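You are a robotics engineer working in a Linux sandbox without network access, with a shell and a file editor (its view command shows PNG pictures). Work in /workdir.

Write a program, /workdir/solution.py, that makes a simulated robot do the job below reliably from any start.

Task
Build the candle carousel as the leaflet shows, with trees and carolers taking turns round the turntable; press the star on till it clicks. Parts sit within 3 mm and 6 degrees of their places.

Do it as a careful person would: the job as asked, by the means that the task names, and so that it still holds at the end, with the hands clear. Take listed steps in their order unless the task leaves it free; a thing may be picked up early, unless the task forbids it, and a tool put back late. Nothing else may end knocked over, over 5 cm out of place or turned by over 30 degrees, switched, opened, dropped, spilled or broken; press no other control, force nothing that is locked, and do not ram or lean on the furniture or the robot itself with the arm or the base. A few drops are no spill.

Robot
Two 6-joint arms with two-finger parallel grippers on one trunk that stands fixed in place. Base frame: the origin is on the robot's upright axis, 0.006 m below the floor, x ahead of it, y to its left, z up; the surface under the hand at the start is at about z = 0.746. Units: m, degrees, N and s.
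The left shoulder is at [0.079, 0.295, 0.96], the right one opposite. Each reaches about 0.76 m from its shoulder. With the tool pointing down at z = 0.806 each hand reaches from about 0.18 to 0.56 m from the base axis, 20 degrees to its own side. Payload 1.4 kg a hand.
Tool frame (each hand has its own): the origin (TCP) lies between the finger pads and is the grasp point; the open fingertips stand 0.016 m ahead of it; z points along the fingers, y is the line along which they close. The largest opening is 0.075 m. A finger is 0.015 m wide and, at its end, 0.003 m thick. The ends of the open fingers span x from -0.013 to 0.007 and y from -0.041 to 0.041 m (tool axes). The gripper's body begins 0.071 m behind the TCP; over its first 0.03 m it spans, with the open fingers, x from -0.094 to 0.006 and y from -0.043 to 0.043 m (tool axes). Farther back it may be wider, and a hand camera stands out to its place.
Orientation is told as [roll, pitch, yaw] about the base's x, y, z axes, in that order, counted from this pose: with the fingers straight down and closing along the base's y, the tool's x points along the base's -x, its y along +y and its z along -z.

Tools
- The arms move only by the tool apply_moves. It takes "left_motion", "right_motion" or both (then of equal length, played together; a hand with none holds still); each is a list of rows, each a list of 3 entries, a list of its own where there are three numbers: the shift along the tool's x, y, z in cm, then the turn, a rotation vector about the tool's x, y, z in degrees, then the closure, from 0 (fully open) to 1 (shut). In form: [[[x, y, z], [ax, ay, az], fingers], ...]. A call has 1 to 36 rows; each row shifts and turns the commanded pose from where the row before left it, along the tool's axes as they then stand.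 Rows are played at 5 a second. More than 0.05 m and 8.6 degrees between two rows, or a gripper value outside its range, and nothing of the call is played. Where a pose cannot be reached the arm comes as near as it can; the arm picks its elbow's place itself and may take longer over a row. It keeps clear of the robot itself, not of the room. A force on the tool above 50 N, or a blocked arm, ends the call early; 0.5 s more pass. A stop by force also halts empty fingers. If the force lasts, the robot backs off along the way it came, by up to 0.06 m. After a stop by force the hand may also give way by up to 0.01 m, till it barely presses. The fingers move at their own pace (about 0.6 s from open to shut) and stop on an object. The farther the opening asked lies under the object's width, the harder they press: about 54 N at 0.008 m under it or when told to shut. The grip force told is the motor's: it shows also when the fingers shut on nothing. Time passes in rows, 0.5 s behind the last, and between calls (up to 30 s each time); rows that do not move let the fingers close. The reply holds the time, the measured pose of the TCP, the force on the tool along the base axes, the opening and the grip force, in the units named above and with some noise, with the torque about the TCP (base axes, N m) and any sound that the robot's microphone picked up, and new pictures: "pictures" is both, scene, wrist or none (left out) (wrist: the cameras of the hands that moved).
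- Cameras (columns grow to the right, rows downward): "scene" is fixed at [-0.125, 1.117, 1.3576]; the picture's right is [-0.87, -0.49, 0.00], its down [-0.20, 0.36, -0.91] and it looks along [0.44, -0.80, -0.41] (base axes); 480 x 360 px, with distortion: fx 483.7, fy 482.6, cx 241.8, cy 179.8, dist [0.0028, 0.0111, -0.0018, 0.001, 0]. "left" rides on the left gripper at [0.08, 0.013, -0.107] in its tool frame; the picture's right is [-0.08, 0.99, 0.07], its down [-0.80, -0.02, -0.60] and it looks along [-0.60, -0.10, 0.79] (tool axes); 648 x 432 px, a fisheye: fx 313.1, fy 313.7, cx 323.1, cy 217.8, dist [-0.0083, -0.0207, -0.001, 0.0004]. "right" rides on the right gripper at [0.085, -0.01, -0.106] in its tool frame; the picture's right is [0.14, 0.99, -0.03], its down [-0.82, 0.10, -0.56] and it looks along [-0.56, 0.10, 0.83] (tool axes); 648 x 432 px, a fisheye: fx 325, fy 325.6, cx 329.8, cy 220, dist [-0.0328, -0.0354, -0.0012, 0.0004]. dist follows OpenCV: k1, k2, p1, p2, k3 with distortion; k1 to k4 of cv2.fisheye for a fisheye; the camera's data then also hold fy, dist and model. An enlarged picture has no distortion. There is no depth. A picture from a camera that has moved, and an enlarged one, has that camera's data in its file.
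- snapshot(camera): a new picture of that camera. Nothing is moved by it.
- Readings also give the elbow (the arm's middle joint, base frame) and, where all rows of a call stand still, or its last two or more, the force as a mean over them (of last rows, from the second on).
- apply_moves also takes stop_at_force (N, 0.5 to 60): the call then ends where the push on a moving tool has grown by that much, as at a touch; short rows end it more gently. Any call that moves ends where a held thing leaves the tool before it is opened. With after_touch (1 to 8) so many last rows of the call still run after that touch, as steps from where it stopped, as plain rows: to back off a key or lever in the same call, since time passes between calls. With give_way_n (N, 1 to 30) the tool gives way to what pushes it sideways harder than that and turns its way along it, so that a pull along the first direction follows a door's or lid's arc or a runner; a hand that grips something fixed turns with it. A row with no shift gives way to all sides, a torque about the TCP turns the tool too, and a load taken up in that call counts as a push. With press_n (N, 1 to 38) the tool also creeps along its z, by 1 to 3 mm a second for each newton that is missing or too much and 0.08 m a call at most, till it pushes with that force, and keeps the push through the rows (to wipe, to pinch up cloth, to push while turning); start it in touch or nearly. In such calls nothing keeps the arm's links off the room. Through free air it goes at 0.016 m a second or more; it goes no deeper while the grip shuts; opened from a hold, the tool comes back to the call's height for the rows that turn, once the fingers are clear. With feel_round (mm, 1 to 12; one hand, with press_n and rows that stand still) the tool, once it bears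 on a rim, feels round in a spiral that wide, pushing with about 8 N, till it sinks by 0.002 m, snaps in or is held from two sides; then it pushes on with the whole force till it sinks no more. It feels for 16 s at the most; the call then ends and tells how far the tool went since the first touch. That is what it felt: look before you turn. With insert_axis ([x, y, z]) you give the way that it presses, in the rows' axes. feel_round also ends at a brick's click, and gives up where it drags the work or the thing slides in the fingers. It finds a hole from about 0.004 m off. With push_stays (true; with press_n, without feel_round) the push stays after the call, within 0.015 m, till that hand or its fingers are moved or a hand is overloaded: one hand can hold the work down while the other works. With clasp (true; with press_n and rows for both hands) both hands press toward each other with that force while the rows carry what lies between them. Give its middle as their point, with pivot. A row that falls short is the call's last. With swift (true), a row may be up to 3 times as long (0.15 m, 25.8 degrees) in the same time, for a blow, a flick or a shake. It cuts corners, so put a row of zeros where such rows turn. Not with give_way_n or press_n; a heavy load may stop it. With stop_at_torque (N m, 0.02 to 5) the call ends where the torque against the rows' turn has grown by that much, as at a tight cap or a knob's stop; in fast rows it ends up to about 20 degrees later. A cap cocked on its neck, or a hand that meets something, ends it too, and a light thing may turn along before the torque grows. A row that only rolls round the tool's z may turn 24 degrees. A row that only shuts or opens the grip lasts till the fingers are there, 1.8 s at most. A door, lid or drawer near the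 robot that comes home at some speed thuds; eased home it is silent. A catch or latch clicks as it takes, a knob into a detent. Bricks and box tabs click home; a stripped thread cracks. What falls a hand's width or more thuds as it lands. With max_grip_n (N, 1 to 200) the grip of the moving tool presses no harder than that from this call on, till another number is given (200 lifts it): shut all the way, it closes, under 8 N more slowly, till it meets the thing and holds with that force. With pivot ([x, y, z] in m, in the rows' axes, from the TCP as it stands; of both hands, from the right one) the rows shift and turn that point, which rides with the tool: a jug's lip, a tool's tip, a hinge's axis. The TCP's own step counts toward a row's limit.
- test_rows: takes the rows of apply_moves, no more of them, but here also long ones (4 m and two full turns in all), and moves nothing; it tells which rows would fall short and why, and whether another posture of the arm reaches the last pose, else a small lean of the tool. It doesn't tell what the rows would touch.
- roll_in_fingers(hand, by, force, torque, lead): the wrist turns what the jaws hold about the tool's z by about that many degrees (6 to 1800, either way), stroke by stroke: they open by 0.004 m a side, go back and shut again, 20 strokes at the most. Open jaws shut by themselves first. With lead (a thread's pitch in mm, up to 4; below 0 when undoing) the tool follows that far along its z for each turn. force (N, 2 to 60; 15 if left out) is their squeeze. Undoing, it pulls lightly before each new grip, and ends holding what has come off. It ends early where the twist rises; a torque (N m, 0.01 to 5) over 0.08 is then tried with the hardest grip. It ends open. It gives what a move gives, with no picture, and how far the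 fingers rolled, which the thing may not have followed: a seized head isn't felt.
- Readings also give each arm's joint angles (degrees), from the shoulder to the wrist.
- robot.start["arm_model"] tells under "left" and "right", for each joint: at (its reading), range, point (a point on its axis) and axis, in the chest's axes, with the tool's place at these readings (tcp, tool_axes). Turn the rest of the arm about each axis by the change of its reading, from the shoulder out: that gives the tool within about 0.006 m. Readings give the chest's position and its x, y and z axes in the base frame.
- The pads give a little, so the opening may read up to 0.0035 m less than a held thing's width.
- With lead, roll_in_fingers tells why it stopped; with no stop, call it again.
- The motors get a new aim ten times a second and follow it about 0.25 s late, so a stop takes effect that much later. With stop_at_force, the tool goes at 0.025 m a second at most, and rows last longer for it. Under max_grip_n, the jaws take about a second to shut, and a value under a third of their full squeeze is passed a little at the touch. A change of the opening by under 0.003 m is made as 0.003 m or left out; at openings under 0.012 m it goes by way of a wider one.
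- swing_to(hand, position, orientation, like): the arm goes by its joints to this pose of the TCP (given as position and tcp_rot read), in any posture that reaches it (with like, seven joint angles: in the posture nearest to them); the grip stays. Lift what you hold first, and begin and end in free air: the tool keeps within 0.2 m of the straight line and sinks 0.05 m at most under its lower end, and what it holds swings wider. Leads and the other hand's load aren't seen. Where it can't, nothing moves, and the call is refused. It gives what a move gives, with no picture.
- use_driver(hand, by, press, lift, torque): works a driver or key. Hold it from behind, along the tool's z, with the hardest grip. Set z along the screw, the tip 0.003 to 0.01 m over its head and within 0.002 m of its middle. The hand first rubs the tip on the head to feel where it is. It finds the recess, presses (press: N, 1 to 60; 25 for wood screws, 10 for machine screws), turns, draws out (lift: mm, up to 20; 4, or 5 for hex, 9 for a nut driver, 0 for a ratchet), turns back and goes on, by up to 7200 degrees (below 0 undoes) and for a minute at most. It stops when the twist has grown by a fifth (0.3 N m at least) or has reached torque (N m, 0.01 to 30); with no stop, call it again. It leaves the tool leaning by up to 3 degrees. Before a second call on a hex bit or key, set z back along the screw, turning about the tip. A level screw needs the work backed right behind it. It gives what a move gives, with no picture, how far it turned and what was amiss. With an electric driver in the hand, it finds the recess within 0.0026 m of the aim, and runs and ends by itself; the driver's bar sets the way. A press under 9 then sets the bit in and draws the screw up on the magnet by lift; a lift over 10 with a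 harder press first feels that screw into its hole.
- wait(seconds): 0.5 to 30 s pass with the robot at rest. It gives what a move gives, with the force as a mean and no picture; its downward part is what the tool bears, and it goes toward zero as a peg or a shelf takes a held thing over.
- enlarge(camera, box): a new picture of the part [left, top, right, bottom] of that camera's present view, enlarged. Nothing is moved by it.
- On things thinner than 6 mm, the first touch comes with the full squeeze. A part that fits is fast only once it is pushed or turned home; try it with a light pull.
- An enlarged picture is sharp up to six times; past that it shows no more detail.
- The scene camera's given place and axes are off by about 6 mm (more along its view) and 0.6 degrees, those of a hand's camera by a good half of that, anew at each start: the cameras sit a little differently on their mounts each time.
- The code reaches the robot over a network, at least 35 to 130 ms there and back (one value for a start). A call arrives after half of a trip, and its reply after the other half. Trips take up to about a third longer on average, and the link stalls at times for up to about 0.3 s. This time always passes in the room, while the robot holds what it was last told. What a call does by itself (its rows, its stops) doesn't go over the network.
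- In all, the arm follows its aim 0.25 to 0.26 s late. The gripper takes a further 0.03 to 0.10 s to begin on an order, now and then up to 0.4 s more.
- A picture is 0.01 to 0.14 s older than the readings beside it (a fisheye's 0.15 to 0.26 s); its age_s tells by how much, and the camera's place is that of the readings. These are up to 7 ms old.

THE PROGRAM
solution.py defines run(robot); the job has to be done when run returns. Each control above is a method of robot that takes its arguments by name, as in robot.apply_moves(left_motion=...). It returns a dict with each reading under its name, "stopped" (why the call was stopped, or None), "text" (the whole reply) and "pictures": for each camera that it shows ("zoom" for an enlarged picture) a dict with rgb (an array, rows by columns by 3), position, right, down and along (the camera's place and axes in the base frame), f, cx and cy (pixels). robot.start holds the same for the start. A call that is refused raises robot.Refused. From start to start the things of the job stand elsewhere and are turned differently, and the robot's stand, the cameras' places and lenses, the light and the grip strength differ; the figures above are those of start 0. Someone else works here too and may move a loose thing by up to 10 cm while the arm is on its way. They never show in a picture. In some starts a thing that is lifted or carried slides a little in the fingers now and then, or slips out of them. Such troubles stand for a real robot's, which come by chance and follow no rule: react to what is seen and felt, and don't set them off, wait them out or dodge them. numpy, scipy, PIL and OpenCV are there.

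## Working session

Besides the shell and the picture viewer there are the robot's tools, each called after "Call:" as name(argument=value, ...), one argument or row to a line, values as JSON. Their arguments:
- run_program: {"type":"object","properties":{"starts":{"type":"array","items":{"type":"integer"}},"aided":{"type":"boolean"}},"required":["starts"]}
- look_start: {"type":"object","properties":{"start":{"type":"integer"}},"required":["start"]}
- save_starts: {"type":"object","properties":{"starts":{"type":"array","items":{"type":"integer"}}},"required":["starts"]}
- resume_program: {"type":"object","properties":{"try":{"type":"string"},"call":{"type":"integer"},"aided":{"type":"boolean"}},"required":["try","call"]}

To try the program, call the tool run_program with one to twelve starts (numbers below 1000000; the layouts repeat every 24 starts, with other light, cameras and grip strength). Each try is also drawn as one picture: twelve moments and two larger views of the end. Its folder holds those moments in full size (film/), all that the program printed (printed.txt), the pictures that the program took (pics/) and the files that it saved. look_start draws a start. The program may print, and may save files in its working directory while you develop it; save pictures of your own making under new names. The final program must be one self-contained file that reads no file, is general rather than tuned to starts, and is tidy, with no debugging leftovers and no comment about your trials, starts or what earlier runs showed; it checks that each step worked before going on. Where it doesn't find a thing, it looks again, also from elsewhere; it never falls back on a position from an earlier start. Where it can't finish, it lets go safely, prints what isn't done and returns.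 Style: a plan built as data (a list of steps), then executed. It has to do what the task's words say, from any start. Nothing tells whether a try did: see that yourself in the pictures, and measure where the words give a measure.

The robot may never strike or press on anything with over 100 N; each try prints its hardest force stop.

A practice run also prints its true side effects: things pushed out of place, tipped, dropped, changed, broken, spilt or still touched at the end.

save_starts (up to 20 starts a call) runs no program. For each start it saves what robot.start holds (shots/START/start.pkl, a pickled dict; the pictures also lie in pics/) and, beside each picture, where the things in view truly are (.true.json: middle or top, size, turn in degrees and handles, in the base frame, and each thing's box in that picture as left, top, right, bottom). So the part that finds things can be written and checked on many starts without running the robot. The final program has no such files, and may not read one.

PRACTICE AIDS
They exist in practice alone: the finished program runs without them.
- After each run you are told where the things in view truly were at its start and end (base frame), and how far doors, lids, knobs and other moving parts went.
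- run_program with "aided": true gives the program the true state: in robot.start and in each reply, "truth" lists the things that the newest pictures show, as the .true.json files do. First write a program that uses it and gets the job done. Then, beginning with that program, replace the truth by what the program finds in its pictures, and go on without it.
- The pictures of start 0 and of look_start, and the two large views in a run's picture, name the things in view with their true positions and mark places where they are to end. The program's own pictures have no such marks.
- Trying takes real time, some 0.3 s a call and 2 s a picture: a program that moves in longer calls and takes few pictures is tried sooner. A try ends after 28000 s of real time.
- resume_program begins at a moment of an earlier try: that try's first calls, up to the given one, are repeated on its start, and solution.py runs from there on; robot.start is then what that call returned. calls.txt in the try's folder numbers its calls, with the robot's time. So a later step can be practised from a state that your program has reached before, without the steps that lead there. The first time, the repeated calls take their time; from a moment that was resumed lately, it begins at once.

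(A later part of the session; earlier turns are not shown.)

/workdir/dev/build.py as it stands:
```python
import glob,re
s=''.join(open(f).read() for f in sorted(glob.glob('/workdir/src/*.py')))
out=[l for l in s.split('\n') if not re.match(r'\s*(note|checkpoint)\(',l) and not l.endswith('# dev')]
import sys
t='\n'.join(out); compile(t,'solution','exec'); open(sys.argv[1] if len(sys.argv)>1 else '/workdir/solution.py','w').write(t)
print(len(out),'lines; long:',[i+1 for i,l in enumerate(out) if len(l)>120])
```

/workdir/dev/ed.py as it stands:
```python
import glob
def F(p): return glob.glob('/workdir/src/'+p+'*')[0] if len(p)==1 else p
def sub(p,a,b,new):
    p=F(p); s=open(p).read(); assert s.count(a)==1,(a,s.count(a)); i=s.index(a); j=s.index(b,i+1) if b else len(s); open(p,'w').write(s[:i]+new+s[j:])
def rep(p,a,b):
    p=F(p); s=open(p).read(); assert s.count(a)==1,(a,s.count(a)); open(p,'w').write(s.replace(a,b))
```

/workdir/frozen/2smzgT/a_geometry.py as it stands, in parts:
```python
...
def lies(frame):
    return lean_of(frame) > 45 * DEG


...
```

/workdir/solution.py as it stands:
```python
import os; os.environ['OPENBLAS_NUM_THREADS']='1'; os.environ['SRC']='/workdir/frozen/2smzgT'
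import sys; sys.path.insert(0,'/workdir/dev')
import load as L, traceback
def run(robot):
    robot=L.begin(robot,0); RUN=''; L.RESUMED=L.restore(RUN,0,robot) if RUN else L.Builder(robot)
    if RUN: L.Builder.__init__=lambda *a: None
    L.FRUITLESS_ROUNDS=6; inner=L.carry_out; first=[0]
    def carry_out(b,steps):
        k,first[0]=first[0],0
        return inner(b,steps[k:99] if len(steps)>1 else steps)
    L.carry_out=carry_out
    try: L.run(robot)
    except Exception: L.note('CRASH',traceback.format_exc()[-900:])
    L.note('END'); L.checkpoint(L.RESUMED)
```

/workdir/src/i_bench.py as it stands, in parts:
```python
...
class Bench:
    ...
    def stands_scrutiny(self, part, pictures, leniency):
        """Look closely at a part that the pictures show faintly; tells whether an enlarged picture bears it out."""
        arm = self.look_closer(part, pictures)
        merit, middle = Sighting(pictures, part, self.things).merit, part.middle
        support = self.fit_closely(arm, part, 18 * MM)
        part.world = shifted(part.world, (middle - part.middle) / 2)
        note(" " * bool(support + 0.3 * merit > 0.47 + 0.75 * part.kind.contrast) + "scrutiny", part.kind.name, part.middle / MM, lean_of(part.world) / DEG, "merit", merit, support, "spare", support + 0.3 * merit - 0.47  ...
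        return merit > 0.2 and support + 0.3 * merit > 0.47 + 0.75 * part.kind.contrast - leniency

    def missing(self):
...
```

```bash
cd /workdir && cat src/j_handling.py | sed -n 300,560p; cat src/k_plan.py
```

```text
    def is_seen_seated(self, seat, part):
        """Whether the hands' cameras show a part in its seat; a fit far from it has to be clearly better to count."""
        pictures, trials = self.sight_build(self.arms, part.hull()).pictures, []
        angles = np.array([3, 3, 4 * bool(part.kind.period)]) * DEG
        for shift, sought in ((0.4 * MM, []), (3 * MM, pictures)):
            fit = Fit(pictures, [part], {part: leeway(part, shift, angles)}, self.things)
            for picture in sought:
                fit.seek(picture, [part], 9 * MM)
            fit.settle(3 * MM, 2 * MM, 1.4 * MM, MM, 0.7 * MM)
            trials.append((fit.support(part) - 0.06 * bool(trials), part.world))
            fit.undo()
        support, seen = max(trials, key=lambda trial: trial[0])
        off = twist_between(turned_like(self.pose_of(seat), seen, seat.period), seen)
        note("SEATED", part.kind.name, off / UNITS, [t[0] for t in trials], "at", self.base.own(seen[:3, 3]) / MM)
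        in_place = norm(off[:2]) < 3 * MM and off[2] < 3.5 * MM and norm(off[3:5]) < seat.lean
        if in_place and support > 0.65 * part.kind.contrast:
            part.world = seen
            return True
        return False

    def check_seated(self, seat, part):
        """See that a part that has been let go is in its seat; in doubt, look from elsewhere too."""
        part.ride_on(None)
        self.seated.pop(seat, None)
        views = [arm.outlook(arm.tool) for arm in self.arms]
        while not self.is_seen_seated(seat, part):
            if len(views) > 3:
                raise Trouble(f"the {part.kind.name} does not sit in its place")
            note("SECOND LOOK")
            self.look_closer(part, views)
        part.ride_on(self.bearer(seat))
        self.seated[seat] = part

    def move_to_seat(self, parts, seat):
        moves = []
        for arm, part, (rank, hold) in itertools.product(self.arms, parts, enumerate(seat.kind.holds)):
            if not hold.endwise:
                grips, rise = grips_for(seat.kind, hold, self.scale), (seat.gates[0] + HOVER) * MM
                move = self.plan_move(arm, part, grips, self.pose_of(seat), rise, seat.period)
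                moves.append(replace(move, cost=move.cost + 1.5 * rank))
        return cheapest(moves)

    def next_move(self, seats):
        """The seat to fill next and the move that fills it: strays on the base go first, far seats, and easy moves."""
        parts = [part for part in self.loose() if any(part.kind is seat.kind for seat in seats)]
        if not parts:
            raise Trouble(f"the {seats[0].kind.name} was not found")
        parts = [part for part in parts if norm((part.middle - self.base.position)[:2]) < 0.11] or parts
        seats, options = [seat for seat in seats if any(part.kind is seat.kind for part in parts)], []
        for seat in sorted(seats, key=lambda each: -norm(self.pose_of(each)[:3, 3] - SHOULDER["left"])):
            options.append((seat, self.move_to_seat([part for part in parts if part.kind is seat.kind], seat)))
            if options[-1][1].cost < AWKWARD:
                break
        return min(options, key=lambda option: option[1].cost)

    def fill(self, *seats):
        """Put a part in each of these seats."""
        for _ in range(3 * len(seats) + 1):
            empty = [seat for seat in seats if seat not in self.seated]
            if not empty:
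                return
            seat, move = self.next_move(empty)
            checkpoint(self)
            detour = self.plan_detour(move.part, seat) if move.cost > AWKWARD else Move()
            if detour.cost < move.cost:
                note("STAGE", seat.kind.name, detour.arm.hand, detour.cost, "for", move.cost, "hold", detour.grips.hold.heights)
                detour = self.pick_up(detour)
                self.put_down(detour.arm, detour.goal @ detour.grip @ detour.part.local, detour.grips.width)
                continue
            if move.cost == np.inf:
                break
            note("MOVE", seat.kind.name, seat.at, move.arm.hand, move.cost, "tilt", np.arccos(-move.grip[2, 2]) / DEG, move.grips.hold.heights)
            move = self.pick_up(move)
            self.insert(move, seat)
            move.part.world = turned_like(self.pose_of(seat), move.part.world, 0)
            self.check_seated(seat, move.part)
            self.tried = []
        raise Trouble(f"no hand can take the {seat.kind.name} to its place")

    def handy_place(self):
        """The free place for the base that is best for both hands to work at."""
        spots = place(self.base.world, np.c_[tuple(grid(np.arange(-17, 1) * 0.01, np.arange(-12, 13) * 0.005, [0]))])
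        left, right = (norm((spots - SHOULDER[hand])[:, :2]) for hand in HANDS)
        costs = np.maximum(np.minimum(left, right), 0.43) + 0.5 * np.maximum(left, 0.47)
        parts = np.concatenate([place(thing.world, thing.skeleton()) for thing in self.things[1:]])
        for points, weight in ((self.boards, 0.001), (parts, 0.03)):
            points = np.c_[points[:, :2], np.full(len(points), self.table + 5 * MM)]
            for k, shift in enumerate(spots - self.base.position):
                gaps = self.base.solids[0].distance(self.base.own(points - shift))
                costs[k] += weight * (ramp(gaps, 22 * MM, 0) ** 2).sum()
        shifts = spots - self.base.position
        return shifts[np.argmin(costs + 0.1 * norm(shifts) + 0.02 * (norm(shifts) > MM))]

    def set_out_base(self):
        """Lift the base by its bearing to where both hands reach all of it."""
        shift = np.zeros(3) if self.seated else self.handy_place()
        note("BASE", self.base.position * 1000, shift / MM)
        if norm(shift) < MM:
            return
        checkpoint(self)
        goal, grips = shifted(self.base.world, shift), grips_for(BASE, BASE.holds[0], self.scale)
        move = cheapest(self.plan_move(arm, self.base, grips, goal) for arm in self.arms)
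        if move.cost == np.inf:
            raise Trouble("no hand can take the base")
        arm = move.arm
        note("MOVE base", arm.hand, move.cost, "tilt", np.arccos(-move.grip[2, 2]) / DEG)
        move = self.approach(move)
        start = self.base.world
        self.close_on(move)
        arm.bear(BASE_WEIGHT * UP, self.base.position)
        self.bring(arm, shifted(start, 12 * MM * UP), 3 * MM, 1, 0.03)
        self.bring(arm, shifted(goal, 12 * MM * UP), tries=0)
        self.bring(arm, shifted(goal, -3 * MM * UP), tries=0, speed=0.02)
        self.let_go(arm, grips.width)
        self.find_base_again()
        note("BASE at", twist_between(goal, self.base.world) / UNITS)

    def inspect(self):
        """See from two sides whether the parts are still in their seats, and forget those that are not."""
        middle = np.mean([thing.middle for thing in self.built()], 0)
        for arm in self.arms:
            with suppress(NoWay):
                self.view_from_elsewhere(arm, middle, [])
        fit = self.sight_build(self.arms, np.concatenate([thing.hull() for thing in self.built()]))
        note("INSPECT", [(part.kind.name, fit.support(part), fit.misses(part)) for part in self.seated.values()])
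        gone = [part for part in self.seated.values() if fit.misses(part)]
        for seat, part in list(self.seated.items()):
            if part in gone or part.parent in gone:
                gone.append(self.seated.pop(seat))
                part.ride_on(None)
        return not gone

    def empty_hands(self):
        for arm in self.arms:
            if arm.held and arm.opening > arm.asked_opening + 2 * MM:
                self.set_down(arm)
            elif arm.held:
                arm.held.ride_on(None)
                arm.held.world = shifted(arm.held.world, (self.table - arm.held.hull()[:, 2].min()) * UP)
                arm.held = None
        for arm in self.arms * 2:
            with suppress(NoWay):
                self.stand_by(arm)

    def locate_base(self):
        """Find the base; when it has been found before, see also what is still on it."""
        if not self.calibrated:
            return self.get_bearings()
        self.keep_out[1:] = [Body(None, ROUND_THE_BASE, local=self.base.world)]
        self.find_base_again()
        if self.seated:
            self.inspect()

    def free_spots(self, radius):
        """Places on the bare table or on the rack's board with so much room round them."""
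        spots = self.spots(0.03)
        spots = spots[(np.abs(place(inverse(self.zone), spots)[:, :2] + (0.06, 0)) < (0.15, 0.49)).all(1)]
        spots = spots[cdist(spots, self.boards).min(1) > radius]
        for rack in (thing for thing in self.things if thing.kind is RACK):
            spots = np.r_[spots, rack.point(np.c_[tuple(grid((-60, -30), (-70, -35, 0), (6,)))])]
        others = Space(None, 0, [thing for thing in self.things if thing.parent is None] + [SHELF])
        gaps = others.gaps(spots[:, None] + np.r_[ring_of(12, radius), ring_of(6, radius / 2)] + 11 * MM * UP, 0.0)
        return spots[gaps > 9 * MM]

    def resting(self, part, spot, rotation):
        lowest = (part.corners * part.scale @ rotation.swapaxes(-1, -2))[..., 2].min(-1, keepdims=True)
        return pose(spot - lowest * UP - rotation @ part.own(part.middle) * part.scale * [1, 1, 0], rotation)

    def put_down(self, arm, goal, width):
        """Leave the held part at a pose on a level top."""
        tools = self.tool_for(arm, np.array([shifted(goal, 35 * MM * UP), goal]))
        self.travel_with_priority(arm, arm.solve(tools)[0])
        self.bring(arm, shifted(goal, 8 * MM * UP), 2 * MM, 2)
        self.bring(arm, shifted(goal, -7 * MM * UP), 3 * MM, 0, 0.025)
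        self.let_go(arm, width)

    def set_down(self, arm):
        """Leave the held part wherever there is room: standing, else lying, else as near to lying as the hand gets."""
        part = arm.held
        if part is self.base:
            return self.let_go(arm, arm.opening)
        facing = spun(-np.arctan2(-part.local[1, 0], part.local[1, 1]))
        shares = (0, 1, 0.85, 0.7, 0.5, 0.3)[int(part.kind is SPINDLE):] if part.kind.fallen else (0,)
        for share, margin in itertools.product(shares, (0.03, 0.005)):
            sizes = np.ptp(part.corners, axis=0)
            spots = self.free_spots(margin + (sizes.max() / 2 if share else sizes[:2].max() / 2 + 0.02))
            yaws, leans = grid(SPINS, np.unique([share, -share]) * part.kind.fallen)
            goals = self.resting(part, spots[:, None], (spun(yaws) @ pitched(leans) @ facing)[:, :3, :3])
            joints, room = arm.solve(self.tool_for(arm, goals))
            goals, joints = goals[room > 0.15], joints[room > 0.15]
            if len(goals):
                gaps = self.space(arm, alone=True).clearance(joints, arm.opening + FINGER_ROOM, 10 * MM, top=self.table)
                costs = travel_time(joints, arm.joints) - 0.3 * gaps / MM
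                for goal in goals[gaps > 0][np.argsort(costs[gaps > 0])[:24:8]]:
                    with suppress(NoWay):
                        return self.put_down(arm, goal, arm.opening)
        raise Trouble(f"there is no place to leave the {part.kind.name}")

    def plan_detour(self, part, seat):
        """A move that lays a part down anew, where it is easier to take to its seat; its cost is that of both moves."""
        spots = self.free_spots(0.015 + np.ptp(part.corners, axis=0).max() / 2)
        spots = spots[peaks(spots, -norm(spots[:, :2] - (0.36, 0.15)), 0.07, 6)]
        index, seconds = self.things.index(part), []
        for spot, frame in itertools.product(spots, spun(SPINS[::2]) @ part.world):
            there = Body(part.kind, part.solids, self.scale, self.resting(part, spot, frame[:3, :3]))
            self.things[index] = there
            seconds.append(self.move_to_seat([there], seat))
        self.things[index], best = part, Move()
        for second in sorted(seconds, key=lambda move: move.cost)[:12]:
            for arm, hold in itertools.product(self.arms, part.kind.holds):
                if second.cost + 2 < best.cost:
                    first = self.plan_move(arm, part, grips_for(part.kind, hold, self.scale), second.part.world)
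                    best = cheapest([best, replace(first, cost=first.cost + hold.endwise + second.cost)])
        return best

    def are_filled(self, *seats):
        return all(seat in self.seated for seat in seats)

    def has_clicked(self, seat):
        return seat in self.seated and any(word in arm.heard for arm in self.arms for word in ("click", "snap"))

    def press_star(self, seat):
        """Pinch the star from above, with the wrist over it, and push it straight down till it clicks."""
        if self.has_clicked(seat):
            return
        star, grips = self.seated[seat], Grips(STAR, PINCH, self.scale, range(-54, 35, 4))
        grips.costs += 600 * (place(grips.tools, WRIST[None])[..., 0, :2] ** 2).sum(-1)
        move = cheapest(self.plan_move(arm, star, grips, star.world) for arm in self.arms)
        if move.cost == np.inf:
            raise Trouble("no hand can press the star")
        arm = move.arm
        checkpoint(self)
        note("PRESS", arm.hand, move.cost, "lever", norm(place(move.grip, WRIST)[:2]) / MM)
        move = self.approach(move)
        arm.set_fingers(0)
        note(" pinched", arm.opening / MM, arm.joints / DEG)
        rest = arm.tool.world
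        for force in range(6, 39, 3):
            if arm.opening > 2 * MM and not self.has_clicked(seat):
                arm.bear(-force * UP, star.middle)
                arm.play([arm.motors_for(arm.solve(rest)[0])] * 3)
                note(" press", force, arm.force, twist_between(rest, arm.tool.world) / UNITS, arm.heard)
        arm.bear(0 * UP, star.middle)
        arm.play([arm.motors_for(arm.solve(shifted(rest, -2 * MM * UP))[0])] * 3)
        self.let_go(arm, grips.width + FINGER_ROOM, PINCH.stand_off)
        if not self.has_clicked(seat):
            self.check_seated(seat, star)

    def approve(self):
        if not self.inspect():
            raise Trouble("a part has left its seat")


# ---------------------------------------------------------------- the plan

@dataclass
class Step:
    """A step of the job. Its action leaves out whatever is done already, so the plan can be gone through again.

    Both the action and the check, which tells whether the step's result stands, take the builder and the seats.
    """
    name: str
    action: Callable
    seats: Sequence = ()
    check: Callable = Builder.are_filled


TOP = Seat(STAR, FAN, 33 * UP, (7.8,), 45 * DEG, lean=15 * DEG)
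PLAN = [
    Step("free the hands", Builder.empty_hands),
    Step("find the base", Builder.locate_base),
    Step("find the parts", Builder.take_stock),
    Step("set out the base", Builder.set_out_base),
    Step("set the turntable in the bearing", Builder.fill, [Seat(TURNTABLE, BASE, 18.6 * UP, (11.7,), 90 * DEG)]),
    Step("put carolers and trees on the pegs in turns", Builder.fill,
         [Seat(kind, TURNTABLE, peg + 18 * UP, (8,)) for kind, peg in zip((CAROLER, TREE) * 2, PEGS)]),
    Step("stand the pillars in the sockets", Builder.fill,
         [Seat(PILLAR, BASE, at + 18.2 * UP, (13.2,)) for at in SOCKETS]),
    Step("lay the cross on the pillars", Builder.fill, [Seat(CROSS, BASE, 132.8 * UP, (13.2,), 90 * DEG)]),
    Step("lower the spindle through the cross", Builder.fill, [Seat(SPINDLE, BASE, 36.9 * UP, (119.6, 23.7))]),
    Step("stand the candles in the cups", Builder.fill, [Seat(CANDLE, BASE, at + 18.8 * UP, (12.7,)) for at in CUPS]),
    Step("put the fan on the spindle", Builder.fill, [Seat(FAN, SPINDLE, 140 * UP, (15.8,), 45 * DEG)]),
    Step("put the star on the fan", Builder.fill, [TOP]),
    Step("press the star on till it clicks", Builder.press_star, [TOP], Builder.has_clicked),
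    Step("look the carousel over", Builder.approve),
    Step("take the hands clear", Builder.empty_hands),
]
FRUITLESS_ROUNDS = 6


def carry_out(builder, steps):
    """Do the steps in their order till one fails; tells whether all of them worked."""
    for step in steps:
        try:
            step.action(builder, *step.seats)
            if not step.check(builder, *step.seats):
                raise Trouble("it did not work")
        except Exception as mishap:
            print(f"Could not {step.name}: {mishap}.")
            note("TROUBLE", step.name, ":", mishap, "" if isinstance(mishap, Trouble) else "CRASH " + traceback.format_exc()[-900:])
            checkpoint(builder)
            return False
    return True


def run(robot):
    builder, fruitless, most_seated = Builder(robot), 0, 0
    builder = RESUMED or builder  # dev
    while fruitless < FRUITLESS_ROUNDS:
        if carry_out(builder, PLAN):
            print("The carousel is built.")
            return
        fruitless = 0 if len(builder.seated) > most_seated else fruitless + 1
        most_seated = max(most_seated, len(builder.seated))
    carry_out(builder, PLAN[-1:])
    undone = [step.name for step in PLAN if not step.check(builder, *step.seats)]
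    print(f"Not done: {'; '.join(undone) or 'the last look at the carousel'}.")
```

```bash
cd /workdir && ls; ls tries 2>/dev/null | tail -20; cat dev/s.sh; cat dev/mksol.sh; grep -n "contrast" src/d_kit.py | head -20
```

```text
dev
frozen
pics
runs
shots
solution.py
src
start0
#!/bin/sh
# s.sh run from to : notes in a range ; s.sh run : headlines
if [ -z "$2" ]; then grep -v '^[0-9]* t[0-9]*  ' /workdir/runs/$1*/notes.txt | grep -v ' look \| SEATED \| MOVE ' | cut -c1-200; else awk -v a=$2 -v b=$3 '($1+0>=a && $1+0<=b) || !($1+0>0)' /workdir/runs/$1/notes.txt | cut -c1-${4:-170}; fi
#!/bin/sh
# usage: mksol.sh [run call firststep [laststep [rounds]]]   (firststep 0 = with recovery)
mkdir -p /workdir/frozen; D=$(mktemp -d /workdir/frozen/XXXXXX); cp /workdir/src/*.py $D; chmod 755 $D
cat > /workdir/solution.py <<X
import os; os.environ['OPENBLAS_NUM_THREADS']='1'; os.environ['SRC']='$D'
import sys; sys.path.insert(0,'/workdir/dev')
import load as L, traceback
def run(robot):
    robot=L.begin(robot,${2:-0}); RUN='$1'; L.RESUMED=L.restore(RUN,${2:-0},robot) if RUN else L.Builder(robot)
    if RUN: L.Builder.__init__=lambda *a: None
    L.FRUITLESS_ROUNDS=${5:-4}; inner=L.carry_out; first=[${3:-0}]
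    def carry_out(b,steps):
        k,first[0]=first[0],0
        return inner(b,steps[k:${4:-99}] if len(steps)>1 else steps)
    L.carry_out=carry_out
    try: L.run(robot)
    except Exception: L.note('CRASH',traceback.format_exc()[-900:])
    L.note('END',__import__('resource').getrusage(0).ru_maxrss//1024,'MB'); L.checkpoint(L.RESUMED)
X
46:    is not round; fallen: its lean when it has fallen over; contrast: how strongly its edges show.
54:    contrast: float = 0.48
85:    [Hold((18, 22), 23.8), Hold((27.5,), 55, (90,), endwise=True)], fallen=96 * DEG, contrast=0.31)
91:    [Hold((15, 19), 21.1), Hold((25,), 50, (90, 75, 105), endwise=True)], contrast=0.35)
98:    [Hold((70, 98), 16.9)], contrast=0.34)
111:    [Hold((132, 142), 7.8)], contrast=0.55)
135:    period=180 * DEG, fallen=101 * DEG, contrast=0.26)
143:    [], fallen=0, contrast=0.4)
```

```bash
cd /workdir && ls runs | tail -14; grep -h "scrutiny" runs/02[4-8]*/notes.txt | cut -c1-150 | awk '{print}' | sed 's/^[0-9]* t[0-9]* *//' | sort | head -90
```

```text
028_start64
028_start65
028_start66
028_start67
028_start68
028_start69
028_start70
028_start71
noway
scr_026_start56
scr_028_start64
scr_028_start67
scr_028_start68
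scr_028_start71
scrutiny candle [146.0 74.8 772.8] 0.37 merit 0.00 0.25 spare -0.58
scrutiny candle [254.8 -29.4 793.1] 1.23 merit 0.00 0.85 spare 0.02
scrutiny candle [255.1 -28.7 791.1] 0.98 merit 0.00 0.85 spare 0.02
scrutiny candle [255.2 -29.4 793.2] 1.24 merit 0.70 0.90 spare 0.28
scrutiny candle [255.6 -29.3 791.1] 1.38 merit 0.62 0.88 spare 0.24
scrutiny candle [261.1 -244.6 781.2] 0.29 merit 0.15 0.03 0.03 0.32
scrutiny candle [30.8 425.9 747.4] 87.16 merit 0.00 0.43 spare -0.40
scrutiny candle [304.2 -62.8 812.4] 3.77 merit 0.16 0.47 spare -0.32
scrutiny candle [329.7 354.7 774.5] 0.76 merit 0.54 0.85 spare 0.18
scrutiny candle [330.0 354.6 775.5] 0.84 merit 0.58 0.85 spare 0.20
scrutiny candle [330.3 354.2 773.4] 0.67 merit 0.00 0.84 spare 0.01
scrutiny candle [330.3 356.1 774.4] 0.65 merit 0.58 0.85 spare 0.20
scrutiny candle [330.5 356.0 774.6] 0.69 merit 0.54 0.84 spare 0.17
scrutiny candle [330.7 355.8 775.2] 1.72 merit 0.55 0.89 spare 0.22
scrutiny candle [330.7 355.9 774.5] 1.43 merit 0.57 0.86 spare 0.20
scrutiny candle [331.0 354.5 776.3] 0.48 merit 0.51 0.91 spare 0.24
scrutiny candle [331.0 355.8 775.0] 0.35 merit 0.18 0.87 spare 0.09
scrutiny candle [331.2 353.9 774.6] 0.34 merit 0.00 0.86 spare 0.03
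scrutiny candle [331.4 355.8 775.5] 0.55 merit 0.00 0.82 spare -0.01
scrutiny candle [331.5 355.7 776.0] 1.02 merit 0.65 0.88 spare 0.24
scrutiny candle [331.6 354.0 777.0] 0.92 merit 0.27 0.83 spare 0.08
scrutiny candle [331.7 353.2 779.0] 1.41 merit 0.47 0.77 spare 0.09
scrutiny candle [331.7 353.5 777.3] 0.60 merit 0.00 0.83 spare 0.00
scrutiny candle [331.7 354.7 775.2] 0.93 merit 0.00 0.86 spare 0.03
scrutiny candle [331.7 355.1 775.3] 0.74 merit 0.00 0.86 spare 0.03
scrutiny candle [331.9 352.7 778.0] 0.70 merit 0.00 0.85 spare 0.02
scrutiny candle [331.9 353.2 776.7] 0.83 merit 0.00 0.83 spare -0.00
scrutiny candle [331.9 353.6 777.5] 0.73 merit 0.36 0.83 spare 0.11
scrutiny candle [332.1 355.6 775.1] 0.29 merit 0.41 0.83 spare 0.12
scrutiny candle [332.2 355.8 775.8] 1.34 merit 0.05 0.84 spare 0.02
scrutiny candle [332.3 355.6 774.2] 1.13 merit 0.00 0.88 spare 0.05
scrutiny candle [335.7 263.6 768.1] 0.61 merit 0.49 0.86 spare 0.18
scrutiny candle [338.2 207.1 767.4] 0.65 merit 0.56 0.91 spare 0.25
scrutiny candle [338.3 -92.1 805.0] 3.03 merit 0.18 0.35 spare -0.43
scrutiny candle [341.4 -571.7 775.5] 82.30 merit 0.00 0.27 spare -0.56
scrutiny candle [341.6 -570.7 776.4] 94.98 merit 0.00 0.27 spare -0.56
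scrutiny candle [357.6 -549.3 777.2] 78.63 merit 0.00 0.10 spare -0.73
scrutiny candle [359.1 -568.7 764.2] 77.04 merit 0.00 0.09 spare -0.74
scrutiny candle [362.1 192.3 771.8] 0.55 merit 0.56 0.86 spare 0.20
scrutiny candle [362.5 -354.4 747.5] 87.81 merit 0.23 0.36 spare -0.40
scrutiny candle [362.5 194.7 775.4] 0.42 merit 0.43 0.91 spare 0.21
scrutiny candle [363.7 424.0 779.5] 0.52 merit 0.44 0.92 spare 0.22
scrutiny candle [372.1 323.0 774.8] 0.47 merit 0.75 0.90 spare 0.30
scrutiny candle [396.7 388.1 774.8] 1.07 merit 0.85 0.91 spare 0.33
scrutiny candle [401.7 275.2 774.2] 0.69 merit 0.95 0.89 spare 0.34
scrutiny candle [444.2 300.2 778.6] 0.93 merit 0.68 0.95 spare 0.33
scrutiny candle [461.0 384.9 774.0] 0.76 merit 0.66 0.89 spare 0.26
scrutiny candle [463.0 329.1 772.9] 0.75 merit 0.63 0.92 spare 0.28
scrutiny candle [468.1 215.1 774.0] 0.92 merit 0.64 0.92 spare 0.28
scrutiny candle [476.9 3.4 777.2] 0.96 merit 0.94 0.90 spare 0.35
scrutiny candle [494.5 -409.4 755.4] 90.88 merit 0.00 0.76 0.77 0.38
scrutiny candle [505.1 163.7 786.4] 1.30 merit 0.82 0.73 spare 0.14
scrutiny candle [518.9 161.2 774.4] 0.74 merit 0.08 0.90 spare 0.09
scrutiny candle [519.1 162.0 775.5] 0.62 merit 0.72 0.85 spare 0.24
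scrutiny candle [522.0 89.3 775.4] 0.93 merit 0.64 0.92 spare 0.28
scrutiny candle [526.1 -284.4 746.9] 91.68 merit 0.00 0.90 spare 0.07
scrutiny candle [544.1 154.8 785.1] 0.19 merit 0.97 0.83 0.84 0.38
scrutiny candle [565.0 248.5 771.8] 0.82 merit 0.75 0.84 spare 0.24
scrutiny caroler [330.3 301.8 767.9] 0.68 merit 1.00 0.86 0.88 0.37
scrutiny caroler [395.4 343.7 752.0] 89.49 merit 0.72 0.72 0.72 0.39
scrutiny caroler [396.1 342.9 753.5] 90.74 merit 0.72 0.78 0.76 0.38
scrutiny cross [319.5 -197.9 753.1] 0.42 merit 0.88 0.84 spare 0.27
scrutiny cross [352.2 -155.2 755.6] 0.60 merit 0.97 0.88 spare 0.34
scrutiny fan [425.7 -212.7 772.6] 0.62 merit 1.02 0.85 spare 0.32
scrutiny fan [436.8 -375.4 769.1] 0.55 merit 1.09 0.82 spare 0.32
scrutiny pillar [256.1 -193.7 747.8] 87.12 merit 0.36 0.20 0.18 0.39
scrutiny pillar [267.2 -288.3 753.4] 88.93 merit 0.22 0.40 0.35 0.38
scrutiny pillar [414.8 207.9 807.7] 2.16 merit 0.60 0.73 spare 0.19
scrutiny pillar [433.7 319.5 805.8] 1.52 merit 0.70 0.80 spare 0.29
scrutiny pillar [476.9 222.7 806.0] 1.84 merit 0.59 0.73 spare 0.18
scrutiny pillar [500.4 176.9 806.0] 0.42 merit 0.95 0.87 spare 0.43
scrutiny pillar [500.8 280.1 803.6] 0.93 merit 0.29 0.81 spare 0.17
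scrutiny pillar [501.0 321.7 803.0] 0.55 merit 0.79 0.81 spare 0.32
scrutiny pillar [545.9 146.7 803.2] 1.37 merit 0.78 0.76 spare 0.27
scrutiny spindle [242.3 391.6 824.9] 1.34 merit 1.10 0.96 spare 0.41
scrutiny spindle [264.7 -268.0 820.6] 0.31 merit 0.21 0.05 0.10 0.27
scrutiny spindle [290.0 301.8 820.0] 1.37 merit 0.85 0.92 0.94 0.30
scrutiny spindle [290.2 300.4 819.8] 1.34 merit 0.85 0.95 0.94 0.35
scrutiny spindle [392.2 178.1 815.8] 0.75 merit 0.87 0.95 spare 0.33
scrutiny spindle [429.7 279.2 830.0] 1.22 merit 0.55 0.87 0.86 0.32
scrutiny spindle [430.5 278.9 827.5] 0.56 merit 0.76 0.93 0.91 0.31
scrutiny star [208.6 411.5 749.8] 95.99 merit 0.84 0.26 spare -0.12
scrutiny star [209.1 340.7 743.8] 99.72 merit 0.70 0.65 spare 0.23
scrutiny star [209.4 340.3 743.9] 99.13 merit 0.56 0.64 spare 0.17
scrutiny star [210.2 340.4 744.8] 99.85 merit 0.74 0.65 spare 0.24
scrutiny star [211.0 340.5 743.8] 99.58 merit 0.75 0.64 spare 0.23
scrutiny star [211.1 341.4 746.2] 91.03 merit 0.67 0.36 spare -0.07
scrutiny star [211.2 342.8 749.4] 90.37 merit 0.69 0.42 spare -0.01
scrutiny star [212.0 342.3 747.4] 90.95 merit 0.75 0.38 spare -0.03
scrutiny star [212.2 343.1 749.0] 95.10 merit 0.63 0.33 spare -0.12
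```

```bash
cd /workdir && cat src/d_kit.py; sed -n 1,140p src/e_pictures.py
```

```text
# ---------------------------------------------------------------- the kit (mm, at its nominal size)

@dataclass
class Mark:
    """A colour that shows at some spots of a part and not at others.

    A spot is x, y and z in the part, a step toward the eye and a step aside.
    """
    colour: str
    inside: np.ndarray
    outside: np.ndarray


def band(colour, radius, heights, plain=()):
    """A colour all round a turned part at these heights, but not beside it or at the plain heights."""
    beside = [(0, 0, z, 0, side * (radius + 5)) for z in heights for side in (-1, 1)]
    return Mark(colour, np.array([(0, 0, z, 0.9 * radius, side * radius) for z in heights for side in (-0.4, 0.4)]),
                np.array(beside + [(0, 0, z, 0.9 * radius, 0) for z in plain]))


def patch(colour, inside, outside):
    return Mark(colour, *(np.pad(np.reshape(spots, (-1, 3)), ((0, 0), (0, 2))) for spots in (inside, outside)))


@dataclass(frozen=True)
class Hold:
    """A way to grip a part: at some heights on its axis, where it has a width.

    facings: the hand's spins (degrees) that fit, the best one first, where not all do; stand_off: from how far (m)
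    the hand comes straight at it; endwise: whether the fingers close along the axis.
    """
    heights: tuple
    width: float
    facings: tuple = ()
    stand_off: float = 75 * MM
    endwise: bool = False


@dataclass(eq=False)
class Kind:
    """A kind of part.

    holds: the first one is the best for putting it in its seat; period: the turn after which it looks the same, if it
    is not round; fallen: its lean when it has fallen over; contrast: how strongly its edges show.
    """
    name: str
    solids: list
    marks: list
    holds: list
    period: float = 0.0
    fallen: float = 90 * DEG
    contrast: float = 0.48


def octagon(width):
    return ring_of(8, width / np.cos(22.5 * DEG), 22.5 * DEG)


SOCKETS, CUPS, PEGS = ring_of(4, 68, 45 * DEG), ring_of(4, 85), ring_of(4, 32.1)
BASE = Kind(
    "base",
    [slab(octagon(103.25), 0.4, 14.3), slab(octagon(100), 14.3, 17),
     Turned([(12.83, 17), (12.83, 30.3), (6.77, 30.3), (5.44, 28.8), (5.44, 17, 0)])]
    + [Turned([(11.47, 17), (11.47, 31.4), (7.64, 31.4), (6.29, 29.9), (6.29, 17, 0)], at) for at in SOCKETS]
    + [Turned([(15.9, 17, 0), (15.9, 17.8), (10.39, 17.8), (10.39, 31.5), (8.36, 31.5), (7.48, 30), (7.48, 17, 0)], at)
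       for at in CUPS],
    [patch("wood", np.r_[ring_of(4, 35), ring_of(8, 75)] + 17 * UP, ring_of(16, 128)),
     patch("red", np.r_[ring_of(12, 102), ring_of(12, 108, 0.26)] + 8 * UP, ring_of(6, 50) + 17 * UP)],
    [Hold((26, 29), 25.7)], period=90 * DEG, fallen=0)
TURNTABLE = Kind(
    "turntable",
    [Turned([(0, 0), (3.1, 0), (5, 2.4), (5, 12.5), (47.1, 12.5), (47.1, 16.9), (46.1, 18), (9.53, 18), (9.53, 42),
             (6.73, 42), (4.47, 39.8), (4.47, 18, 0)])]
    + [Turned([(3, 18.05), (3, 24.5), (1.65, 26), (0, 26)], at) for at in PEGS],
    [patch("white", np.r_[ring_of(8, 42), ring_of(4, 28, 45 * DEG)] + 18 * UP, ring_of(12, 57) + 15 * UP),
     patch("wood", [(0, 0, 24), (0, 0, 32), (0, 0, 39)], ring_of(8, 42) + 18 * UP)],
    [Hold((31, 35), 19)], period=90 * DEG, fallen=20 * DEG)
TREE = Kind(
    "tree",
    [Turned([(3.53, 8, 0), (3.53, 1.46), (4.94, 0), (9.46, 0), (9.46, 16), (11.9, 16), (7.15, 29), (10.45, 29),
             (5.22, 42), (7.97, 42), (1.07, 55), (0, 55)])],
    [band("green", 8, (5, 12, 19, 26, 33, 43), (-7, 66))],
    [Hold((18, 22), 23.8), Hold((27.5,), 55, (90,), endwise=True)], fallen=96 * DEG, contrast=0.31)
CAROLER = Kind(
    "caroler",
    [Turned([(3.53, 8, 0), (3.53, 1.46), (4.94, 0), (10.55, 0), (10.55, 12), (10.55, 14.8), (10.55, 23), (5.53, 26.5),
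             (7.9, 30, 0), (7.9, 36.1), (8.86, 36.1), (8.86, 38.1), (6.58, 38.1), (6.58, 50), (0, 50)])],
    [band("red", 10.5, (4, 8, 18, 21), (-7, 42)), patch("dark", [(0, 0, 43), (0, 0, 48)], [(0, 0, 64)])],
    [Hold((15, 19), 21.1), Hold((25,), 50, (90, 75, 105), endwise=True)], contrast=0.35)
PILLAR = Kind(
    "pillar",
    [Turned([(0, 0), (4.2, 0), (5.8, 2), (5.8, 14.3), (7.5, 14.3, 0), (8.46, 15.5), (8.46, 19.7), (8.46, 23.4),
             (8.46, 60.5), (8.46, 70), (8.46, 103.4), (8.46, 107.1), (8.46, 113.3), (7.5, 114.5), (4.1, 114.5),
             (4.1, 122, 0), (1.7, 127.7), (0, 127.7)])],
    [band("green", 8.5, (64, 67), (48, 52, 80, 84)), band("wood", 8.5, (22, 35, 50, 80, 92, 105), (65, 65))],
    [Hold((70, 98), 16.9)], contrast=0.34)
CROSS = Kind(
    "cross",
    [Turned([(14, 0), (14, 23.7), (6.77, 23.7), (4.62, 21.75), (4.62, 0, 0)])]
    + [Turned([(4.85, 0, 0), (11.5, 0), (11.5, 6.6), (4.85, 6.6), (4.85, 0, 0)], at) for at in SOCKETS]
    + [box((8, 60), (-6.37, 6.37), (0, 6.3), spun(angle * DEG)) for angle in range(45, 360, 90)],
    [patch("red", np.concatenate([share * SOCKETS for share in (0.3, 0.6, 0.88, 1.1)]) + 6 * UP,
           np.r_[ring_of(4, 40), ring_of(4, 60), 1.3 * SOCKETS])],
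    [Hold((16, 19), 28)], period=90 * DEG, fallen=0)
SPINDLE = Kind(
    "spindle",
    [Turned([(0, 0), (2.6, 0), (3.9, 1.8, 0), (3.9, 154, 0), (2.6, 155.8), (0, 155.8)])],
    [band("dark", 3.9, np.arange(42, 155, 10), (165, 170, 175))],
    [Hold((132, 142), 7.8)], contrast=0.55)
CANDLE = Kind(
    "candle",
    [Turned([(0, 0), (5.6, 0), (7.05, 2, 0), (7.05, 60.5, 0), (1.3, 68.9), (0, 68.9)])],
    [band("white", 7, (20, 29, 38, 47, 56, 62), (-7, 82))],
    [Hold((44, 54), 14.1)])
FAN = Kind(
    "fan",
    [Turned([(4.5, 14, 0), (4.5, 2.2), (6.7, 0), (13.9, 0), (13.9, 30.3), (12.43, 32), (2.79, 32), (2.79, 39.3),
             (1.48, 40.8), (0, 40.8)])]
    + [slab([(x, side * y) for x, y in ((12, 2.9), (82.9, 16), (87.6, 12.15)) for side in (-1, 1)], -0.85, 0.85,
            spun(angle * DEG) @ pose(9.1 * UP, turn((23.7 * DEG, 0, 0)))) for angle in range(0, 360, 45)],
    [patch("wood", ring_of(6, 40) + 10 * UP, []),
     patch("spokes", np.concatenate([ring_of(40, radius, radius) for radius in (35, 48, 61, 74)]) + 10 * UP, [])],
    [Hold((22, 25), 27.8)], period=45 * DEG, fallen=0)
STAR = Kind(
    "star",
    [Turned([(3.25, 9, 0), (3.25, 1.37), (4.86, 0), (9.13, 0), (9.13, 13.56), (1.5, 13.56, 0), (1.5, 21, 0), (0, 21)])]
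    + [slab([(0, 0), (15.9, 0), 7.08 * heading(36 * DEG), 7.08 * heading(-36 * DEG)], -2.77, 2.77,
            pose(27.4 * UP) @ pitched(-90 * DEG) @ spun(angle * DEG), (0, 4)) for angle in range(0, 360, 72)],
    [band("yellow", 9, (4, 10), (-7,)),
     patch("yellow", [(0, 0, 23), (0, 0, 33), (0, -6, 29), (0, 6, 29)], [(0, 0, 50)])],
    [Hold((30,), 29.5, (0, 15, 30, 150, 165)), Hold((9,), 22, (0, 15, 30, 150, 165)),
     Hold((21.6,), 42.5, (90, 75, 60, 105, 120), endwise=True)],
    period=180 * DEG, fallen=101 * DEG, contrast=0.26)
PINCH = Hold((30,), 5.5, (90,), 42 * MM)
RACK = Kind(
    "rack",
    [box((-111, 111), (-114.5, 114.5), (0, 6)), box((78, 106), (-110, 110), (6, 18.5)),
     box((18, 46), (-110, 110), (6, 18)), box((-98, -70), (44, 72), (6, 35.5))],
    [patch("wood", np.c_[tuple(grid((-98, -35, 35, 98), (-100, -35, 35, 100), (6,)))],
           np.concatenate([ring_of(4, 125 / np.cos(angle), angle) for angle in (-0.65, -0.25, 0.25, 0.65)]))],
    [], fallen=0, contrast=0.4)
KIT = {FAN: 1, CROSS: 1, TURNTABLE: 1, PILLAR: 4, CANDLE: 4, SPINDLE: 1, TREE: 2, CAROLER: 2, STAR: 1}
BASE_WEIGHT = 4.0


# ---------------------------------------------------------------- pictures and model fitting

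DIRECTIONS = 12
TABLE_HEIGHT = 0.74
TABLE_HUE = np.array([0.04, 0.47])


def camera_pose(data):
    axes = np.array([data["right"], data["down"], data["along"]], float).T
    return pose(data["position"], Rotation.from_matrix(axes).as_matrix())


def percent(shares):
    return np.rint(100 * shares).astype(np.uint8)


class Picture:
    """A camera's picture, with the frame of the camera that took it."""

    def __init__(self, data, camera, screens=()):
        self.rgb = np.asarray(data["rgb"])
        self.camera = camera
        self.size = np.array(self.rgb.shape[1::-1])
        self.focal = np.array([data["f"], data.get("fy", data["f"])])
        self.centre = np.array([data["cx"], data["cy"]])
        self.lens = np.asarray(data["dist"]) if data.get("model") == "fisheye" else None
        self.screens = list(screens)
        self.cache = {}

    def _bent(self, angle):
        return angle * np.polyval(np.r_[self.lens[::-1], 1], angle ** 2)

    def pixels(self, points):
        local = place(inverse(self.camera.world), points)
        if self.lens is None:
            return self.centre + self.focal * local[..., :2] / np.maximum(local[..., 2:], 1e-4)
        angle = np.minimum(np.arctan2(norm(local[..., :2]), local[..., 2]), 1.35)
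        return self.centre + self.focal * unit(local[..., :2]) * self._bent(angle)[..., None]

    def rays(self, pixels):
        flat = (np.asarray(pixels, float) - self.centre) / self.focal
        angle = np.arctan(norm(flat)) if self.lens is None else norm(flat)
        for _ in range(0 if self.lens is None else 8):
            angle = np.minimum(angle + norm(flat) - self._bent(angle), 1.5)
        local = np.concatenate([unit(flat) * np.sin(angle)[..., None], np.cos(angle)[..., None]], -1)
        return local @ self.camera.world[:3, :3].T

    def on_level(self, pixels, height):
        rays, eye = self.rays(pixels), self.camera.position
        return eye + rays * (height - eye[2]) / np.minimum(rays[..., 2:], -0.05)

    def covers(self, points, margin=3):
        pixels = self.pixels(points)
        ahead = unit(points - self.camera.position) @ self.camera.world[:3, 2] > np.cos(56 * DEG)
        return ahead & ((pixels > margin) & (pixels < self.size - 1 - margin)).all(-1)

    def shows(self, points, bodies):
        seen = self.covers(points)
        for body in list(bodies) + self.screens:
            if seen.any():
                seen[seen] = ~body.hides(points[seen], self.camera.position)
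        return seen

    def grain(self, point):
        """The length that one pixel covers at a point."""
        way = point - self.camera.position
        return (norm(way) if self.lens is not None else abs(way @ self.camera.world[:3, 2])) / self.focal[0]

    def level_for(self, length, point):
        """The coarsest level of the pyramid whose pixels cover no more than a length."""
        return int(np.clip(np.log2(length / self.grain(point)), 0, 3))

    def colours(self):
        """For each named colour, how many percent of it each pixel has; "free" marks those that no screen covers."""
        if "colours" not in self.cache:
            pixels = np.stack(grid(np.arange(4, self.size[1], 8), np.arange(4, self.size[0], 8))[::-1], 1)
            free = self.shows(self.camera.position + 0.45 * self.rays(pixels), [])
            free = free.reshape(self.size[::-1] // 8).astype(np.float32)
            on_table = (np.abs(self.on_level(pixels, TABLE_HEIGHT)[:, :2] - (0.43, 0)) < (0.25, 0.5)).all(1)
            ground = free * on_table.reshape(free.shape)
            red, green, blue = cv2.split(np.log(cv2.GaussianBlur(self.rgb.astype(np.float32), (0, 0), 1.0) + 6))
            hues, table = np.stack([red - green, green - blue], -1), TABLE_HUE
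            for _ in range(5):
                weights = ground * np.exp(-(norm(hues[4::8, 4::8] - table) / 0.08) ** 2) + 1e-9
                table = np.average(hues[4::8, 4::8], (0, 1), np.stack([weights] * 2, -1))
            warmth, yellow = np.moveaxis(hues - table, -1, 0)
            weights = ground + 0.02 * free + 1e-6
            around = np.divide(*(cv2.GaussianBlur(weights * each, (0, 0), 6) for each in (blue[4::8, 4::8], 1)))
            light = blue - cv2.resize(around, tuple(self.size))
            golden = (yellow - 0.5 * np.abs(warmth - 0.35)).clip(0) * ramp(warmth, 0.05, 0.2)
            narrow, wide = (np.ones((int(share * self.focal[0]),) * 2, np.uint8) for share in (0.1, 0.17))
            backing = cv2.dilate(cv2.erode(cv2.GaussianBlur(golden, (0, 0), 3), narrow), wide)
            shares = {
                "green": ramp(warmth, -0.04, -0.28), "red": ramp(warmth, 0.42, 0.75),
                "wood": ramp(warmth, 0.05, 0.2) * ramp(warmth, 0.75, 0.55), "warm": ramp(warmth, 0.1, 0.2),
                "yellow": ramp(golden, 0, 0.75) * ramp(golden - backing, 0.03, 0.2),
                "white": ramp(light - yellow, 0, 0.8) * ramp(warmth, 0.5, 0.3),
                "dark": ramp(light + yellow, 0.1, -0.7) * ramp(warmth, -0.15, 0) * ramp(warmth, 0.75, 0.55),
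                "unscreened": cv2.resize(cv2.erode(free, None), tuple(self.size))}
            self.cache["colours"] = {name: percent(share) for name, share in shares.items()}
            self.blank([])
        return self.cache["colours"]

    def blank(self, bodies):
        """Leave the colours of just these bodies out of later searches."""
        free = self.colours()["free"] = self.colours()["unscreened"].copy()
        for body in bodies:
            for corners in (place(body.world, solid.corners * body.scale) for solid in body.solids):
                if self.covers(corners).any():
                    cv2.fillConvexPoly(free, cv2.convexHull(np.rint(self.pixels(corners)).astype(np.int32)), 0)

    def sample(self, colour, points):
        """How much of a colour the points show, and whether they are in sight.

        The colour "spokes" stands for edges that run toward the middle of the points.
        """
        pixels = self.pixels(points)
        columns, rows = np.moveaxis(np.clip(np.rint(pixels), 0, self.size - 1).astype(int), -1, 0)
        within = (columns % (self.size[0] - 1) > 0) & (rows % (self.size[1] - 1) > 0)
        seen = self.colours()["free"][rows, columns] / 100 * within
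        if colour == "spokes":
            across = (pixels - pixels.sum(-2, keepdims=True) / max(pixels.shape[-2], 1))[..., ::-1] * [1, -1]
            return 3 * self.edge_score(pixels, across, 0) * seen, seen
        return self.colours()[colour][rows, columns] / 100 * seen, seen

    def slopes(self, level):
        """Colour gradients at a level of the pyramid, in units of the picture's noise."""
        if ("slopes", level) not in self.cache:
            image = self.rgb.astype(np.float32)
            for _ in range(level):
                image = cv2.pyrDown(image)
            image = np.log(cv2.GaussianBlur(image, (0, 0), 1.0 if level == 0 else 0.6) + 30)
            image = image @ np.array([[0.33, 1, 0.4], [0.33, -1, 0.4], [0.33, 0, -0.8]], np.float32)
            slopes = np.stack([cv2.Sobel(image, -1, 1, 0), cv2.Sobel(image, -1, 0, 1)]) / 8
            noise = 1.48 * np.median(np.abs(slopes[:, ::3, ::3]), axis=(0, 1, 2))
            self.cache["slopes", level] = slopes / np.clip(noise, 0.002, 0.008).astype(np.float32)
        return self.cache["slopes", level]
```

```bash
cd /workdir/dev && python - <<'E'
from ed import *
rep('i','''        return merit > 0.2 and support + 0.3 * merit > 0.47 + 0.75 * part.kind.contrast - leniency
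''','''        may_be_an_edge = lies(part.world) and merit < 0.2
        return not may_be_an_edge and support + 0.3 * merit > 0.47 + 0.75 * part.kind.contrast - leniency
''')
E
cd .. && python dev/build.py /tmp/check.py && wc -l /tmp/check.py && sh dev/mksol.sh '' '' '' '' 6
```

```text
2421 lines; long: []
2420 /tmp/check.py
```

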